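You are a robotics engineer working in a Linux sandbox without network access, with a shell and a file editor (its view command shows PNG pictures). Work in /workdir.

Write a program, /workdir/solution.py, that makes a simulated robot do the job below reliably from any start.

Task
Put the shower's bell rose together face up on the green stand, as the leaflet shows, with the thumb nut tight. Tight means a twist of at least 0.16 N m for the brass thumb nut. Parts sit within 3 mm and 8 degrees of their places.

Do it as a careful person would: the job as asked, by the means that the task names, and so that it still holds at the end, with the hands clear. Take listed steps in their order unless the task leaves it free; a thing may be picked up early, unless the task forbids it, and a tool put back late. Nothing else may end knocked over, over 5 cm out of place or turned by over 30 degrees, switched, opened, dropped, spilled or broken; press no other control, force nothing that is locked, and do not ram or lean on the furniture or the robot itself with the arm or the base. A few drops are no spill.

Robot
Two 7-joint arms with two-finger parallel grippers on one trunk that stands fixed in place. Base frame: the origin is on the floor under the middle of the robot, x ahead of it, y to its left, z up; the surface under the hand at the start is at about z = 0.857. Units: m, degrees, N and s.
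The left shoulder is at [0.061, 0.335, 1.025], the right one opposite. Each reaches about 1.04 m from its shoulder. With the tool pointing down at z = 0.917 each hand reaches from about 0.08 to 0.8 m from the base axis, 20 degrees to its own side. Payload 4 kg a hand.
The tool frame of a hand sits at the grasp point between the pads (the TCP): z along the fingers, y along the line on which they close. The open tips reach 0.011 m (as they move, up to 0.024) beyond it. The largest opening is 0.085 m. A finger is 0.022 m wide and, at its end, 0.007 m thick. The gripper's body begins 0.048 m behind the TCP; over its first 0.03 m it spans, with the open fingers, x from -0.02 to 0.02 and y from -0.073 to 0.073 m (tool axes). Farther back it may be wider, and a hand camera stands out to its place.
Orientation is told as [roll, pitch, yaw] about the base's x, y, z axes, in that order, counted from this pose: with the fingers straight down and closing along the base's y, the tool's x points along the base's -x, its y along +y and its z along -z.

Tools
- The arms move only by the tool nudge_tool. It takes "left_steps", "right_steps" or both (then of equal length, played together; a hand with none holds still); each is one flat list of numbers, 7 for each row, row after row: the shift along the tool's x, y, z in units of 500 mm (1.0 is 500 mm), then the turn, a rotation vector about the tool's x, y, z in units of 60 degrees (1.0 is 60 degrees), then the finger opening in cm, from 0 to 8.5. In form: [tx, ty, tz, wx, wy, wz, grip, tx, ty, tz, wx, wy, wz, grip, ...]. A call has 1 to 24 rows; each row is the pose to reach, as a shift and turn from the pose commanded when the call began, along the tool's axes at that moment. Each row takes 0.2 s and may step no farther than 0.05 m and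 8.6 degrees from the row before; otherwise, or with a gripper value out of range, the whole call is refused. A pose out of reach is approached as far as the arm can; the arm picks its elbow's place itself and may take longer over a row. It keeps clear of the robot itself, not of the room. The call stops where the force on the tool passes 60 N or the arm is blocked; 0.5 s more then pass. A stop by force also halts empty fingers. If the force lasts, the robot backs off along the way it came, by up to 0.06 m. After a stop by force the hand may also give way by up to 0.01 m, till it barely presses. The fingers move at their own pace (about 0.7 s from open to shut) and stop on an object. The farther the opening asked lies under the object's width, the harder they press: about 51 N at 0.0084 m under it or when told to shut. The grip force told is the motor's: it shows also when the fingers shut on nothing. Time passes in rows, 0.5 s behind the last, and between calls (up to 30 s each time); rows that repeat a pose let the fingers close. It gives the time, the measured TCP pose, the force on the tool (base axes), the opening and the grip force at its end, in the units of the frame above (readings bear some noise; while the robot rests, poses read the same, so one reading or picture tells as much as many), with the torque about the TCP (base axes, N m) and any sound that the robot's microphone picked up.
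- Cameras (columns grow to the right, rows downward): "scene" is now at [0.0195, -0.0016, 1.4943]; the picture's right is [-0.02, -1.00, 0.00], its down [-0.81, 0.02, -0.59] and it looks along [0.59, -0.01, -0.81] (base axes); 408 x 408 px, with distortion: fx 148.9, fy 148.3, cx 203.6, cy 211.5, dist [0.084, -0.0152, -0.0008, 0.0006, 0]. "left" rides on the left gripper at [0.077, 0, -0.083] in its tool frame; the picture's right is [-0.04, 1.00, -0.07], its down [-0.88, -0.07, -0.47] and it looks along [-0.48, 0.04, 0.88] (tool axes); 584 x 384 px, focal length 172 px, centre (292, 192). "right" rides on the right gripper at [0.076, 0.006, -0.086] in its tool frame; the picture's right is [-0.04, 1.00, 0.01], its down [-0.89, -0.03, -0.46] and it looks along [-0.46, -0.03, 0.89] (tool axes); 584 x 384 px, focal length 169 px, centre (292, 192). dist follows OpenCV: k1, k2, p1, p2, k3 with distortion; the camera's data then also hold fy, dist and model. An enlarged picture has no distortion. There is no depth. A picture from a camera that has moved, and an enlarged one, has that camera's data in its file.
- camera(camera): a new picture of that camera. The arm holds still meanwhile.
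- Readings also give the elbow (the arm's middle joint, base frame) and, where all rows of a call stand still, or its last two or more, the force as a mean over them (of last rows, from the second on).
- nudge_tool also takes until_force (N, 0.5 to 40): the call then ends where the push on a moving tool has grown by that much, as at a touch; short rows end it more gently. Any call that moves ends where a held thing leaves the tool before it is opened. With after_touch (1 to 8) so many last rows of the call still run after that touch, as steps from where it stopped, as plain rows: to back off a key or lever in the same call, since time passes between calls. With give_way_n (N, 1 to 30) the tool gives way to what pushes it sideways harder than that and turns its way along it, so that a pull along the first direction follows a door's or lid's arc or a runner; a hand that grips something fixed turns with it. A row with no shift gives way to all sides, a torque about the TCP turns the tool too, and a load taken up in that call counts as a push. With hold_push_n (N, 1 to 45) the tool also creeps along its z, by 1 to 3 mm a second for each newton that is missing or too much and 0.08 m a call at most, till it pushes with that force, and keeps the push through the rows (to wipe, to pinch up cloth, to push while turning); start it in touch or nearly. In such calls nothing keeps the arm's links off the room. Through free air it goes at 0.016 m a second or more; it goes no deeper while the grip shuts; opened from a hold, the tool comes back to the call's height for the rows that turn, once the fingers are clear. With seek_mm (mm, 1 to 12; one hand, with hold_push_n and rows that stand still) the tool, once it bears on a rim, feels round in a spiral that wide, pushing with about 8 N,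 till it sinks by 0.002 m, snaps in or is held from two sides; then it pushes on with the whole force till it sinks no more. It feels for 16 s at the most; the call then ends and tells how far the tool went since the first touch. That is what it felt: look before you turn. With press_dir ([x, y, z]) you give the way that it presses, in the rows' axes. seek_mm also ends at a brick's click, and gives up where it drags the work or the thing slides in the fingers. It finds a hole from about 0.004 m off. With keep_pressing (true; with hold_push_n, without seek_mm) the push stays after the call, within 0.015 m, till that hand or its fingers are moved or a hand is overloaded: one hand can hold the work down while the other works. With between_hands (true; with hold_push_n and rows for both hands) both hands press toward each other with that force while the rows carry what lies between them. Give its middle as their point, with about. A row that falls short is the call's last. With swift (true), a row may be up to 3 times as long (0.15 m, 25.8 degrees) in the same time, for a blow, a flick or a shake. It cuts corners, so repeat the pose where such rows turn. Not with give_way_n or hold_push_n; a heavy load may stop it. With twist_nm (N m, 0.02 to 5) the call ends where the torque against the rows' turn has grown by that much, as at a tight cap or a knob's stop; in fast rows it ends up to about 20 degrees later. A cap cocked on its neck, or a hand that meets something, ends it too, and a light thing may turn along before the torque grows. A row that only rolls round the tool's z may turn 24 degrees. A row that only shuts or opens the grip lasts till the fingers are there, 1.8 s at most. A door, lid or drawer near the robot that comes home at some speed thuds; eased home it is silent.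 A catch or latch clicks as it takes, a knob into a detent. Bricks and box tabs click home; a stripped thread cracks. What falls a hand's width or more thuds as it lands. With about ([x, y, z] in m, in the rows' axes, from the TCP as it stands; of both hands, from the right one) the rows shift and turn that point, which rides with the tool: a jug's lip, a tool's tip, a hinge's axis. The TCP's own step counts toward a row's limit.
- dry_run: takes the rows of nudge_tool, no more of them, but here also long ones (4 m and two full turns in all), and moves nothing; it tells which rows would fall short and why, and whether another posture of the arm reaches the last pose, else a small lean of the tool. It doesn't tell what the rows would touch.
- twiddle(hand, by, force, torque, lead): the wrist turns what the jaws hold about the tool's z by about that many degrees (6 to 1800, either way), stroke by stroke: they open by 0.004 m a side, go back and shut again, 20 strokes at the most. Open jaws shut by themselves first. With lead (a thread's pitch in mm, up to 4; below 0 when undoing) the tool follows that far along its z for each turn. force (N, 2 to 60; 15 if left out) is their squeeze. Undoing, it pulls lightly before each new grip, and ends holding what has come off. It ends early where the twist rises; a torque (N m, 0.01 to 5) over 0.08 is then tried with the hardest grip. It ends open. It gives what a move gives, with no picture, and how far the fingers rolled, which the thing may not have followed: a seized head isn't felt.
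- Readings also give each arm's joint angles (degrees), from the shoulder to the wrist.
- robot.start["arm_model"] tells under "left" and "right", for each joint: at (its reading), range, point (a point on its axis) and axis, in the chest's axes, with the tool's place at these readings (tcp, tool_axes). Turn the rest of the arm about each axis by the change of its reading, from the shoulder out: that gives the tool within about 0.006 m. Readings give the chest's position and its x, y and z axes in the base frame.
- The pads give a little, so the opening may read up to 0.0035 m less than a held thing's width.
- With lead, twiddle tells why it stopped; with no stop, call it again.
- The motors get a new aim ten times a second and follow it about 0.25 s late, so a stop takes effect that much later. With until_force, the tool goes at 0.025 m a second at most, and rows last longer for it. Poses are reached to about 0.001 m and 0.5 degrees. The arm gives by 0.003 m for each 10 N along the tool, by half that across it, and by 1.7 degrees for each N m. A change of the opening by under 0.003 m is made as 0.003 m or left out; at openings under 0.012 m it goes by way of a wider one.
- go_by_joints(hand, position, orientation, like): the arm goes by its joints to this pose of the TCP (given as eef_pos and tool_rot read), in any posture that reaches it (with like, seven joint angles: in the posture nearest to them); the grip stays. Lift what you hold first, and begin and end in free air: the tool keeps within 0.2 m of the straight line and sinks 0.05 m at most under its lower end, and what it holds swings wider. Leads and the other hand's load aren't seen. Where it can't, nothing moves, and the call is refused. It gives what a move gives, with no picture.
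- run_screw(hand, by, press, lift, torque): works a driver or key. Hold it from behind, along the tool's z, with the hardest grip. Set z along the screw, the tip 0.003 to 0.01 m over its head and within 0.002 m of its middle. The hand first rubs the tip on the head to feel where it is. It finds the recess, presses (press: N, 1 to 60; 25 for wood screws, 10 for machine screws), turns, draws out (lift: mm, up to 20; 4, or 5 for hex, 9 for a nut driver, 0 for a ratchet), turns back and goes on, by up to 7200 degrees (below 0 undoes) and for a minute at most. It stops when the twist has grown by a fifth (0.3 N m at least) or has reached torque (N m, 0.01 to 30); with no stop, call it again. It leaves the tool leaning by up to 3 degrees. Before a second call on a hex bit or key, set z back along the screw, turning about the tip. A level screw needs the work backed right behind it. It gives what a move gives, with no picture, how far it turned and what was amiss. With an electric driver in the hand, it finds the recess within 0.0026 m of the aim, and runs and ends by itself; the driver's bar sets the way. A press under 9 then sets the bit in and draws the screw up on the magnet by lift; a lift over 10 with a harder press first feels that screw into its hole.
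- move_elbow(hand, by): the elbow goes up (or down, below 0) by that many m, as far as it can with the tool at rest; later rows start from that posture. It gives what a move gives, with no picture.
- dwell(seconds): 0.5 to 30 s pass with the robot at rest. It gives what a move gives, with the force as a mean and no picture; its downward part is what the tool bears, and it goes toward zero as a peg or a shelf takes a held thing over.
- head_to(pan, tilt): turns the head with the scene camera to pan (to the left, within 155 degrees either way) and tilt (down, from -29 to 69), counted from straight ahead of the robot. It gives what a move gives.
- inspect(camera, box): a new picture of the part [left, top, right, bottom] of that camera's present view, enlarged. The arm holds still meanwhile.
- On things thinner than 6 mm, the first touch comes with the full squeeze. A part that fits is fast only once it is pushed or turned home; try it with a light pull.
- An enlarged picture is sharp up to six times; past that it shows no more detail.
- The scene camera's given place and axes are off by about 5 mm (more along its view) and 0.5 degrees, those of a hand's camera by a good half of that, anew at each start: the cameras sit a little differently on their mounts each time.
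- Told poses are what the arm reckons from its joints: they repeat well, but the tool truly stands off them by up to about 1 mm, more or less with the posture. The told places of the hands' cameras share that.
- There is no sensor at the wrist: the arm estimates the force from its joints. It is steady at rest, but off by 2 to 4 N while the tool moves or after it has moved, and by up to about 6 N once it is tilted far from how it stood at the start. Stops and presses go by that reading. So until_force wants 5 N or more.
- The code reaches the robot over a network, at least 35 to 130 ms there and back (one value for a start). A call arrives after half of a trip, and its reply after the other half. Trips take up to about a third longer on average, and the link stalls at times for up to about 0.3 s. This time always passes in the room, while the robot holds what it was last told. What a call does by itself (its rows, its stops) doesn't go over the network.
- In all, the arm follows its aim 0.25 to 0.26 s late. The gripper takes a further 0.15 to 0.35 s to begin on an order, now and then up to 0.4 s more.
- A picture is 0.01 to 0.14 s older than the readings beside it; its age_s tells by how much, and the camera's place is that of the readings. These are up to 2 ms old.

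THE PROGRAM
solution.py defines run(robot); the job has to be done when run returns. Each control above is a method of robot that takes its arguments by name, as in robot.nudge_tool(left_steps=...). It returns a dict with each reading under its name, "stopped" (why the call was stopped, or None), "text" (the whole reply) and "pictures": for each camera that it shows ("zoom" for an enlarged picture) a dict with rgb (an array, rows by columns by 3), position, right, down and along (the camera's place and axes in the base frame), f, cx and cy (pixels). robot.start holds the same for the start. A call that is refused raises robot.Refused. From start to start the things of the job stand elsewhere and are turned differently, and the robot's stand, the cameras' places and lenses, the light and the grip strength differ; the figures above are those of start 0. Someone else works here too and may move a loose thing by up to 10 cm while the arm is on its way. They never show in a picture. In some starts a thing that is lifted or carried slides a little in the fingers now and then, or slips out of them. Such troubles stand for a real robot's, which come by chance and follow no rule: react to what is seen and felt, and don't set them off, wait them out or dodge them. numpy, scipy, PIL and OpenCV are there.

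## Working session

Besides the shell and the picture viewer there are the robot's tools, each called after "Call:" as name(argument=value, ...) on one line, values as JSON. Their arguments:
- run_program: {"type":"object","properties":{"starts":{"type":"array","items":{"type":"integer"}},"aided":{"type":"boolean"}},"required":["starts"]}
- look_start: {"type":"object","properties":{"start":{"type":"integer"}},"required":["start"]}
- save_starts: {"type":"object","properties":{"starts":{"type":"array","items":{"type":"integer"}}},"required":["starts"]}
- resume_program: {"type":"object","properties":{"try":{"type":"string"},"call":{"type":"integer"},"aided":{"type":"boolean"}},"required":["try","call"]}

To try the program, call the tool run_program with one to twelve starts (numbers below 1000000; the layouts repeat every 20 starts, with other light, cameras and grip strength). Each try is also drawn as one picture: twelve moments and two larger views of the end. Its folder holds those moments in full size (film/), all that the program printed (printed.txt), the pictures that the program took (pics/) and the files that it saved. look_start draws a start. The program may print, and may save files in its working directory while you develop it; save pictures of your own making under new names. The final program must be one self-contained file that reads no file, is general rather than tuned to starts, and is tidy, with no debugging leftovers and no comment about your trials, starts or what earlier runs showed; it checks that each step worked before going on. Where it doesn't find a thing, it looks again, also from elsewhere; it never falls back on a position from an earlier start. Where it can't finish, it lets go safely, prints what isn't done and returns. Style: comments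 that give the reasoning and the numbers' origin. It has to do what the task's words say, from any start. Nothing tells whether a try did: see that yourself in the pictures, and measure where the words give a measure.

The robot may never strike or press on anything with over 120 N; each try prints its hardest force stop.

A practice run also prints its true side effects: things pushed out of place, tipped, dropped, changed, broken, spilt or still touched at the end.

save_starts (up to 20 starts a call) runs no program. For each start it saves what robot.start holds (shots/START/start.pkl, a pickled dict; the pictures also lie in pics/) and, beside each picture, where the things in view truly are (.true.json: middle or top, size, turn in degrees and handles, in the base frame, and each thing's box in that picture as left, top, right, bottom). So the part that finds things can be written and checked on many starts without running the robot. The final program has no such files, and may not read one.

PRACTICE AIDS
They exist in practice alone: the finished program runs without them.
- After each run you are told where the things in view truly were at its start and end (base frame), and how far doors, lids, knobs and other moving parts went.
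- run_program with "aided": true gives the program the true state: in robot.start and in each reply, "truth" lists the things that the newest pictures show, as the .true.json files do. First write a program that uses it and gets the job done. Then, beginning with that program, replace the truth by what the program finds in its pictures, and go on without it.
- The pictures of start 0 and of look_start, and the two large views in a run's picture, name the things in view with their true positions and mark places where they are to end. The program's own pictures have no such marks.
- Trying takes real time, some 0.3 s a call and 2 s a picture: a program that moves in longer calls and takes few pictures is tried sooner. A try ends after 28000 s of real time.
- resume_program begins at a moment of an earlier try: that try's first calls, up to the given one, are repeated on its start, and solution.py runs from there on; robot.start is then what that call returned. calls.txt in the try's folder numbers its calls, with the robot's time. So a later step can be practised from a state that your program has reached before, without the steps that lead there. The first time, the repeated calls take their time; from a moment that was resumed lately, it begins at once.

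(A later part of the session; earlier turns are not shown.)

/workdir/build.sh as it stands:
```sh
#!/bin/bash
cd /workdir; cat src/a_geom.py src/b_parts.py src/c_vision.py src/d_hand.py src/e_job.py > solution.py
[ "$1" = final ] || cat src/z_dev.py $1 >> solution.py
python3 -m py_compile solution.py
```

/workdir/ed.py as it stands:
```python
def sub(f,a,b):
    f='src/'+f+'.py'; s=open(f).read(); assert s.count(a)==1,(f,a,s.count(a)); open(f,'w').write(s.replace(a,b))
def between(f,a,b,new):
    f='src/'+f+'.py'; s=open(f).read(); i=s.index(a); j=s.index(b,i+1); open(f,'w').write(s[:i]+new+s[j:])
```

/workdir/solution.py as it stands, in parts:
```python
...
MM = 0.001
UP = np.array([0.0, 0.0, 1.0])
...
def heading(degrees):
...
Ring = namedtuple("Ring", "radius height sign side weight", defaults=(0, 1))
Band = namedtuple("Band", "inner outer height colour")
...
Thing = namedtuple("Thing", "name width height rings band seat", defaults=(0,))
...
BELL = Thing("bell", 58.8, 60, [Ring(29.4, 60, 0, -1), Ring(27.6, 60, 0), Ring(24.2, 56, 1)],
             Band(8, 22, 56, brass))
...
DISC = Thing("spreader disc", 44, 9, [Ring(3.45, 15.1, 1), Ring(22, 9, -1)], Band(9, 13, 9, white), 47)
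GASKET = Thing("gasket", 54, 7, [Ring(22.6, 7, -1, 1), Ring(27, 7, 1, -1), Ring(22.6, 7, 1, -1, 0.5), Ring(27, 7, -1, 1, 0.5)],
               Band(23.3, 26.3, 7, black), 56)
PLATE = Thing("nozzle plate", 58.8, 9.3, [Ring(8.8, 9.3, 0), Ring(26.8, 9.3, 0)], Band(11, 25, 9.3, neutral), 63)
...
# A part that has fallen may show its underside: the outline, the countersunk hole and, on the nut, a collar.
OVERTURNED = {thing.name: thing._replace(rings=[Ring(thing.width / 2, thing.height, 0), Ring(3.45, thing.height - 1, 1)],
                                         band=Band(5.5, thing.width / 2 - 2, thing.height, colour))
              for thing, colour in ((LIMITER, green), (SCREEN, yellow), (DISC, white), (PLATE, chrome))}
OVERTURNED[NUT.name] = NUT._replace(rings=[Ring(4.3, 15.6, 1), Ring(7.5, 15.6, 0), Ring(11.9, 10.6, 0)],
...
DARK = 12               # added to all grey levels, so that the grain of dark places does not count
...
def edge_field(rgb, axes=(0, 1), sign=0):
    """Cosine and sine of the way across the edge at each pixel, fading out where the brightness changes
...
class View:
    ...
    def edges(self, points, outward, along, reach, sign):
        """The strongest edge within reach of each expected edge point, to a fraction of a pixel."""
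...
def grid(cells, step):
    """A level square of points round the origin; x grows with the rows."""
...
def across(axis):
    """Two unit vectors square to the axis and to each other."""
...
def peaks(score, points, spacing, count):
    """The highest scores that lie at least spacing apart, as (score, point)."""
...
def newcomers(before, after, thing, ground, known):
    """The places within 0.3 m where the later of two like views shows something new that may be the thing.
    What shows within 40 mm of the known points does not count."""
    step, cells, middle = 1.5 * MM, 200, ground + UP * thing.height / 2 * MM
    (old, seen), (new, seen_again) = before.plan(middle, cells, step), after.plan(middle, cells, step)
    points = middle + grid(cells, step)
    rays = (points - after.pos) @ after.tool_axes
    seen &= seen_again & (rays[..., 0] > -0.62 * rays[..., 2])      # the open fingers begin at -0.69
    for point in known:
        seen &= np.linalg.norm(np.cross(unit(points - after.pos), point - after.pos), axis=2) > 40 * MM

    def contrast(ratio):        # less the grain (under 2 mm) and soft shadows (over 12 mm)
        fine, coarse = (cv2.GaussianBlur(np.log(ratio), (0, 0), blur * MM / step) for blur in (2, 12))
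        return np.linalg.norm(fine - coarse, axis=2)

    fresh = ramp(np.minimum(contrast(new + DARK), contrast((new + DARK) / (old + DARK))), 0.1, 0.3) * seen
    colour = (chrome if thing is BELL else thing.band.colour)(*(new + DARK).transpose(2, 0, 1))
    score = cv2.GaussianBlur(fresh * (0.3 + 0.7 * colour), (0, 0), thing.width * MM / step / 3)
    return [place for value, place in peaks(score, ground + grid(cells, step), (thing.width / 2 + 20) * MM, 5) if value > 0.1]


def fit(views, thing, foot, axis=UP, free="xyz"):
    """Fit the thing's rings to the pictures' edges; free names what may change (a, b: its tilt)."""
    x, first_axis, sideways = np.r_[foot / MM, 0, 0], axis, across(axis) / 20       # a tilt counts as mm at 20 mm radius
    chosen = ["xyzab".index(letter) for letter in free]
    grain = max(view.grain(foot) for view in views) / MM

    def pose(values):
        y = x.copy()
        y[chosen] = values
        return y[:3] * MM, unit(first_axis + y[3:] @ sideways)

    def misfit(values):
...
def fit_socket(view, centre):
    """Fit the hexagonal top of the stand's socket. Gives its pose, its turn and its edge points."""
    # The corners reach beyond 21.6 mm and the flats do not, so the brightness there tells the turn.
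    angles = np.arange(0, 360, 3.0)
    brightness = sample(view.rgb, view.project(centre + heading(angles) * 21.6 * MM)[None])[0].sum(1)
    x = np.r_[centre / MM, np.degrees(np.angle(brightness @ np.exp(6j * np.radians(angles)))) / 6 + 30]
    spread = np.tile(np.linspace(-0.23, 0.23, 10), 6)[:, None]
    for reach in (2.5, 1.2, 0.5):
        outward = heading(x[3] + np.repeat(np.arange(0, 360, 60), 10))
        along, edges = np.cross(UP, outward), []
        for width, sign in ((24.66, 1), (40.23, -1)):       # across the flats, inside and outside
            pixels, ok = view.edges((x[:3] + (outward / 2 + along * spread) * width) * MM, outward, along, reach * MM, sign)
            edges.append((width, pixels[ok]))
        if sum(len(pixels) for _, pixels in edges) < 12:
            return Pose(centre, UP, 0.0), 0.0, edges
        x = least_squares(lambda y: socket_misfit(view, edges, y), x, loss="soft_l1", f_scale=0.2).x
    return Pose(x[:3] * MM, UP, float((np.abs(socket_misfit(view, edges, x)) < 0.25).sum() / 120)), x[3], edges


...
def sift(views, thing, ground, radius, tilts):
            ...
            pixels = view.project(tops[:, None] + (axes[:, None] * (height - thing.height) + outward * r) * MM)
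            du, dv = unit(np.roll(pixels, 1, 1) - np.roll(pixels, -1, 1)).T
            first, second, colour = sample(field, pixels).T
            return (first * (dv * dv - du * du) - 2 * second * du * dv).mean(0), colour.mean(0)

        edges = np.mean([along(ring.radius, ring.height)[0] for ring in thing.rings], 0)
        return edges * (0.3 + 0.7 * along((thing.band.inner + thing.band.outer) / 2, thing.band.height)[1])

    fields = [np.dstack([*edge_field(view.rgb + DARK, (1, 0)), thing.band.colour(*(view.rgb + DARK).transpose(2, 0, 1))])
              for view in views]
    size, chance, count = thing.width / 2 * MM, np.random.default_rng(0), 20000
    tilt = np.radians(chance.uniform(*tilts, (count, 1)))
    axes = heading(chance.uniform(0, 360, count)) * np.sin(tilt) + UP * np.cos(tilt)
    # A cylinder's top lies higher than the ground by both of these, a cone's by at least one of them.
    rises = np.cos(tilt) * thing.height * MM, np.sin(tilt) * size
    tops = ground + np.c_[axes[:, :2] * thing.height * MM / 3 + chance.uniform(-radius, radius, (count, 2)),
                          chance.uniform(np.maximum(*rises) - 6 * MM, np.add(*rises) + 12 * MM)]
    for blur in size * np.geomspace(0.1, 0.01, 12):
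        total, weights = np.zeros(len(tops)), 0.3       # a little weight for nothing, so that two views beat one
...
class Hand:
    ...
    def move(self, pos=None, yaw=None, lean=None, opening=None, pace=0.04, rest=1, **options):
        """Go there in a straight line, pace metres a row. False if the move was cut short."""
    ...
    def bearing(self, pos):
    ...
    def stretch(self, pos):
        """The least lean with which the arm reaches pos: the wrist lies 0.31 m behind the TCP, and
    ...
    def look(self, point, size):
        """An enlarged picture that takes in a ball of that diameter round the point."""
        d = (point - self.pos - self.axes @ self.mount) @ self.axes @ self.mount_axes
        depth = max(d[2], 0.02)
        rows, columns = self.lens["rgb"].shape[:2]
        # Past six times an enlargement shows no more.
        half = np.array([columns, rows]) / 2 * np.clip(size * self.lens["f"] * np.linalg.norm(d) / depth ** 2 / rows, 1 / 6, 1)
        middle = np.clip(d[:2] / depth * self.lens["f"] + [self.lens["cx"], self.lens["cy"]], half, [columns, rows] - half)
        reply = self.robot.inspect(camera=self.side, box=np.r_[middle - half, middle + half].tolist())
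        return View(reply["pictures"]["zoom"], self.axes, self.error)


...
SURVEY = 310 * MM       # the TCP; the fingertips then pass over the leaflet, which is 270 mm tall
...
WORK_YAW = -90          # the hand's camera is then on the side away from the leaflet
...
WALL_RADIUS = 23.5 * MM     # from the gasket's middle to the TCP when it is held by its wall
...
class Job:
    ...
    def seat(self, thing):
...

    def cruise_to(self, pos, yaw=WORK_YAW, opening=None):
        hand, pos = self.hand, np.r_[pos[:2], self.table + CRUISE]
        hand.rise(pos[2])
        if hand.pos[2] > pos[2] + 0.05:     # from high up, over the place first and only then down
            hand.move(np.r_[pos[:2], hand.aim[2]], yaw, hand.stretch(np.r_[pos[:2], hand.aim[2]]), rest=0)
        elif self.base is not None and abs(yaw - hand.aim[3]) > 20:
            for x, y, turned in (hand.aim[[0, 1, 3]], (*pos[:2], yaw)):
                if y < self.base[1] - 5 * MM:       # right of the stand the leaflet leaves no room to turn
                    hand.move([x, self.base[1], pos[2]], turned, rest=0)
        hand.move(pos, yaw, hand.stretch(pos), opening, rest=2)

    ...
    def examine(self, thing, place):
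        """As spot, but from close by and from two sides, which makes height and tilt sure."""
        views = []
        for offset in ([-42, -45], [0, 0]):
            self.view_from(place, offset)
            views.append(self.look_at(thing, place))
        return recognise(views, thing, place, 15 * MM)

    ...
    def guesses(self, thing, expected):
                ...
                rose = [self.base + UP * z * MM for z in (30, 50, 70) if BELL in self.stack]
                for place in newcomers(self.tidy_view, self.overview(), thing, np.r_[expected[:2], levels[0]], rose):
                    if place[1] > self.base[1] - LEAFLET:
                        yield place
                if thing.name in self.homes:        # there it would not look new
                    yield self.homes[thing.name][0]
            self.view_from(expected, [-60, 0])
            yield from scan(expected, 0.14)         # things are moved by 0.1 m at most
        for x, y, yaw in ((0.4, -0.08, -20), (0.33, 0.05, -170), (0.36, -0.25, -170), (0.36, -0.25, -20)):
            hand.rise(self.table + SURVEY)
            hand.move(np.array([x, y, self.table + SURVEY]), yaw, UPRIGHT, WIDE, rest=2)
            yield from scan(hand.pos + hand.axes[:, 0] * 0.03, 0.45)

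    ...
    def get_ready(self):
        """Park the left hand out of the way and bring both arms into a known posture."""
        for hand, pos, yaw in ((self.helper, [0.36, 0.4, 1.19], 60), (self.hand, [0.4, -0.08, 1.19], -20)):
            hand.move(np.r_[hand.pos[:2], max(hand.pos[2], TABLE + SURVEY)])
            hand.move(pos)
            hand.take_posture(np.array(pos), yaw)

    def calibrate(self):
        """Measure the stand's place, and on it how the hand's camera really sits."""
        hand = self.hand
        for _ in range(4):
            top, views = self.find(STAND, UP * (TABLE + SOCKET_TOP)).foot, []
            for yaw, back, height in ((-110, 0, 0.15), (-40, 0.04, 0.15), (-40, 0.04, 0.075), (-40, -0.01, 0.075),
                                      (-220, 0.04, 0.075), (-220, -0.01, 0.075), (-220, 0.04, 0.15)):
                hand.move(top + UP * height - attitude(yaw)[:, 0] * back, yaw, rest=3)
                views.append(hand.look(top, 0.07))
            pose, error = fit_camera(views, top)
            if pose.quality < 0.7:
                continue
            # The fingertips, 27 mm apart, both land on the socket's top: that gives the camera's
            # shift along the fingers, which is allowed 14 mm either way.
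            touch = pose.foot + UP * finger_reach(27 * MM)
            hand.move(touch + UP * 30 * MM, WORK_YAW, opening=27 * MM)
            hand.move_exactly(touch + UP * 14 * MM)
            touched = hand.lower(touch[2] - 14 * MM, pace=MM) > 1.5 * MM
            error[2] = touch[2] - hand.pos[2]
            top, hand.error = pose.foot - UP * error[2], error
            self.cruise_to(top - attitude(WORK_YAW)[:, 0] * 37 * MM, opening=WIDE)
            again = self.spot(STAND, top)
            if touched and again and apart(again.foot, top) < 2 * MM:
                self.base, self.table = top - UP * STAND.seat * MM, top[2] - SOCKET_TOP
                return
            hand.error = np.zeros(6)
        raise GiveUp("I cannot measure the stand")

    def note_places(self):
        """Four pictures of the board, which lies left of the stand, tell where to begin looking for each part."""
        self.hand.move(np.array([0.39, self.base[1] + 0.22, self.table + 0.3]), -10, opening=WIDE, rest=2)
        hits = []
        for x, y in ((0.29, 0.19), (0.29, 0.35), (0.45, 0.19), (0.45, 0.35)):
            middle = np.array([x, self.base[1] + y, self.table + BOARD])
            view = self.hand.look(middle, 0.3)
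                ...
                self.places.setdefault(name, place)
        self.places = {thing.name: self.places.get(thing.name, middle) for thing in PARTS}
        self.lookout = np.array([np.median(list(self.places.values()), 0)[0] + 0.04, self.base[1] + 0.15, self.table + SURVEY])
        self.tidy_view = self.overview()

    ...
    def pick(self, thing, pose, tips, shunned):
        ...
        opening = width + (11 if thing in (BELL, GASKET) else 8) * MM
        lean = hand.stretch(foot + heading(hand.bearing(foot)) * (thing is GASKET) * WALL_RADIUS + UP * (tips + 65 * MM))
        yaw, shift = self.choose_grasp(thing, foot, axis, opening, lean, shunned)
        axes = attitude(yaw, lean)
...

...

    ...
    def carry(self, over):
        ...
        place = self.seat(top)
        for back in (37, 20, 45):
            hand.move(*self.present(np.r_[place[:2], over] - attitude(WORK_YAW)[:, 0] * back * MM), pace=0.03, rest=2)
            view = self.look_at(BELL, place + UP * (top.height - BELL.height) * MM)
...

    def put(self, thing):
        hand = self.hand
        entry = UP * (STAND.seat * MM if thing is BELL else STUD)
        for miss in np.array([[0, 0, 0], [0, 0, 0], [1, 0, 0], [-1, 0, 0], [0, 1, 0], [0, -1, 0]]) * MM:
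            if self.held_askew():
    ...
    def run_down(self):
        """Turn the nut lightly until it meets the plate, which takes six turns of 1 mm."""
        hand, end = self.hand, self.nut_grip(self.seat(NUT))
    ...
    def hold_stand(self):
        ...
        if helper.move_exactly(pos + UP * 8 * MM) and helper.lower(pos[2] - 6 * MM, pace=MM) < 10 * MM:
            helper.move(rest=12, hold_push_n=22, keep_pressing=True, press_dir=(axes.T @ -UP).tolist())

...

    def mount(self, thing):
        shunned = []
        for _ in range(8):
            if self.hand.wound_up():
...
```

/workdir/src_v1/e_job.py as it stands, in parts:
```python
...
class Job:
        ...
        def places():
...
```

```bash
cd /workdir; cat > e22.py <<'E'
from ed import *
sub('b_parts','''GASKET = Thing("gasket", 54, 7, [Ring(22.6''','''GASKET = Thing("gasket", 54, 7,
               [Ring(22.6''')
sub('b_parts','''OVERTURNED = {thing.name: thing._replace(rings=[Ring(thing.width / 2, thing.height, 0), Ring(3.45, thing.height - 1, 1)],
                                         band=Band(5.5, thing.width / 2 - 2, thing.height, colour))
              for thing, colour in''','''OVERTURNED = {part.name: part._replace(rings=[Ring(part.width / 2, part.height, 0), Ring(3.45, part.height - 1, 1)],
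                                       band=Band(5.5, part.width / 2 - 2, part.height, colour))
              for part, colour in''')
sub('c_vision','''    return [place for value, place in peaks(score, ground + grid(cells, step), (thing.width / 2 + 20) * MM, 5) if value > 0.1]
''','''    hits = peaks(score, ground + grid(cells, step), (thing.width / 2 + 20) * MM, 5)
    return [place for value, place in hits if value > 0.1]
''')
sub('c_vision','''    x, first_axis, sideways = np.r_[foot / MM, 0, 0], axis, across(axis) / 20       # a tilt counts as mm at 20 mm radius
''','''    x, first_axis = np.r_[foot / MM, 0, 0], axis
    sideways = across(axis) / 20        # a tilt counts as mm at 20 mm radius
''')
sub('c_vision','''            pixels, ok = view.edges((x[:3] + (outward / 2 + along * spread) * width) * MM, outward, along, reach * MM, sign)
''','''            points = (x[:3] + (outward / 2 + along * spread) * width) * MM
            pixels, ok = view.edges(points, outward, along, reach * MM, sign)
''')
sub('c_vision','''    fields = [np.dstack([*edge_field(view.rgb + DARK, (1, 0)), thing.band.colour(*(view.rgb + DARK).transpose(2, 0, 1))])
              for view in views]
''','''    fields = [np.dstack([*edge_field(rgb, (1, 0)), thing.band.colour(*rgb.transpose(2, 0, 1))])
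              for rgb in (view.rgb + DARK for view in views)]
''')
sub('d_hand','''        depth = max(d[2], 0.02)
        rows, columns = self.lens["rgb"].shape[:2]
        # Past six times an enlargement shows no more.
        half = np.array([columns, rows]) / 2 * np.clip(size * self.lens["f"] * np.linalg.norm(d) / depth ** 2 / rows, 1 / 6, 1)
        middle = np.clip(d[:2] / depth * self.lens["f"] + [self.lens["cx"], self.lens["cy"]], half, [columns, rows] - half)
''','''        depth, f, whole = max(d[2], 0.02), self.lens["f"], np.array(self.lens["rgb"].shape[1::-1])
        # Past six times an enlargement shows no more.
        half = whole / 2 * np.clip(size * f * np.linalg.norm(d) / depth ** 2 / whole[1], 1 / 6, 1)
        middle = np.clip(d[:2] / depth * f + [self.lens["cx"], self.lens["cy"]], half, whole - half)
''')
sub('e_job','''        self.lookout = np.array([np.median(list(self.places.values()), 0)[0] + 0.04, self.base[1] + 0.15, self.table + SURVEY])
''','''        board = np.median(list(self.places.values()), 0)
        self.lookout = np.array([board[0] + 0.04, self.base[1] + 0.15, self.table + SURVEY])
''')
sub('e_job','''        lean = hand.stretch(foot + heading(hand.bearing(foot)) * (thing is GASKET) * WALL_RADIUS + UP * (tips + 65 * MM))
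''','''        farthest = foot + heading(hand.bearing(foot)) * (thing is GASKET) * WALL_RADIUS
        lean = hand.stretch(farthest + UP * (tips + 65 * MM))       # the fingers' 24 mm and the last 40 mm of the way
''')
sub('e_job','''        for offset in ([-42, -45], [0, 0]):
''','''        for offset in ([-42, -45], [0, 0]):     # the camera, 77 mm from the TCP, then sees it 50 degrees apart
''')
sub('e_job','''        for x, y, yaw in ((0.4, -0.08, -20), (0.33''','''        # Together these views cover the table within reach, also where the fingers or the leaflet hide it in one.
        for x, y, yaw in ((0.4, -0.08, -20), (0.33''')
sub('e_job','''"""Park the left hand out of the way and bring both arms into a known posture."""''',
 '''"""Park the left hand out of the way and bring both arms into a known posture, higher than the leaflet."""''')
sub('e_job','''        for back in (37, 20, 45):
''','''        for back in (37, 20, 45):       # mm; the camera has to see past the held thing
''')
sub('e_job','''        for miss in np.array([[0, 0, 0], [0, 0, 0],''','''        # Twice as measured, then 1 mm to each side: so far the tool may stand off its told pose.
        for miss in np.array([[0, 0, 0], [0, 0, 0],''')
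sub('e_job','''"""Turn the nut lightly until it meets the plate, which takes six turns of 1 mm."""''',
 '''"""Turn the nut by half turns until it meets the plate, which takes six turns of 1 mm.
        A twist of 0.06 N m is not enough to turn the stand, which is not yet held."""''')
sub('e_job','''        hand = self.hand
        hand.move(opening=hand.gap + (12 if thing is BELL else 5.5) * MM, rest=3)
''','''        """Open just beyond the pads' give, so that the fingers miss the neighbours, and rise slowly."""
        hand = self.hand
        hand.move(opening=hand.gap + (12 if thing is BELL else 5.5) * MM, rest=3)
''')
sub('e_job','''    def put(self, thing):
''','''    def put(self, thing):
        """Bring the held thing into its place and let go of it there."""
''')
sub('e_job','''    def mount(self, thing):
''','''    def mount(self, thing):
        """Find the part, do what its pose calls for, and begin again until it is seen in its seat."""
''')
sub('e_job','''    def cruise_to(self, pos, yaw=WORK_YAW, opening=None):
''','''    def cruise_to(self, pos, yaw=WORK_YAW, opening=None):
        """Bring the empty hand over pos at a height that clears the work."""
''')
sub('e_job','''            helper.move(rest=12, hold_push_n=22''','''            # With a friction of 0.4, 22 N at 36 mm hold 0.3 N m.
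            helper.move(rest=12, hold_push_n=22''')
E
PYTHONPATH=. python3 e22.py; ./build.sh final; awk 'length>120{print FNR": "$0}' solution.py; wc solution.py; ./build.sh; rm -rf src_v6; cp -r src src_v6
```

```text
 1379  9811 73731 solution.py
```

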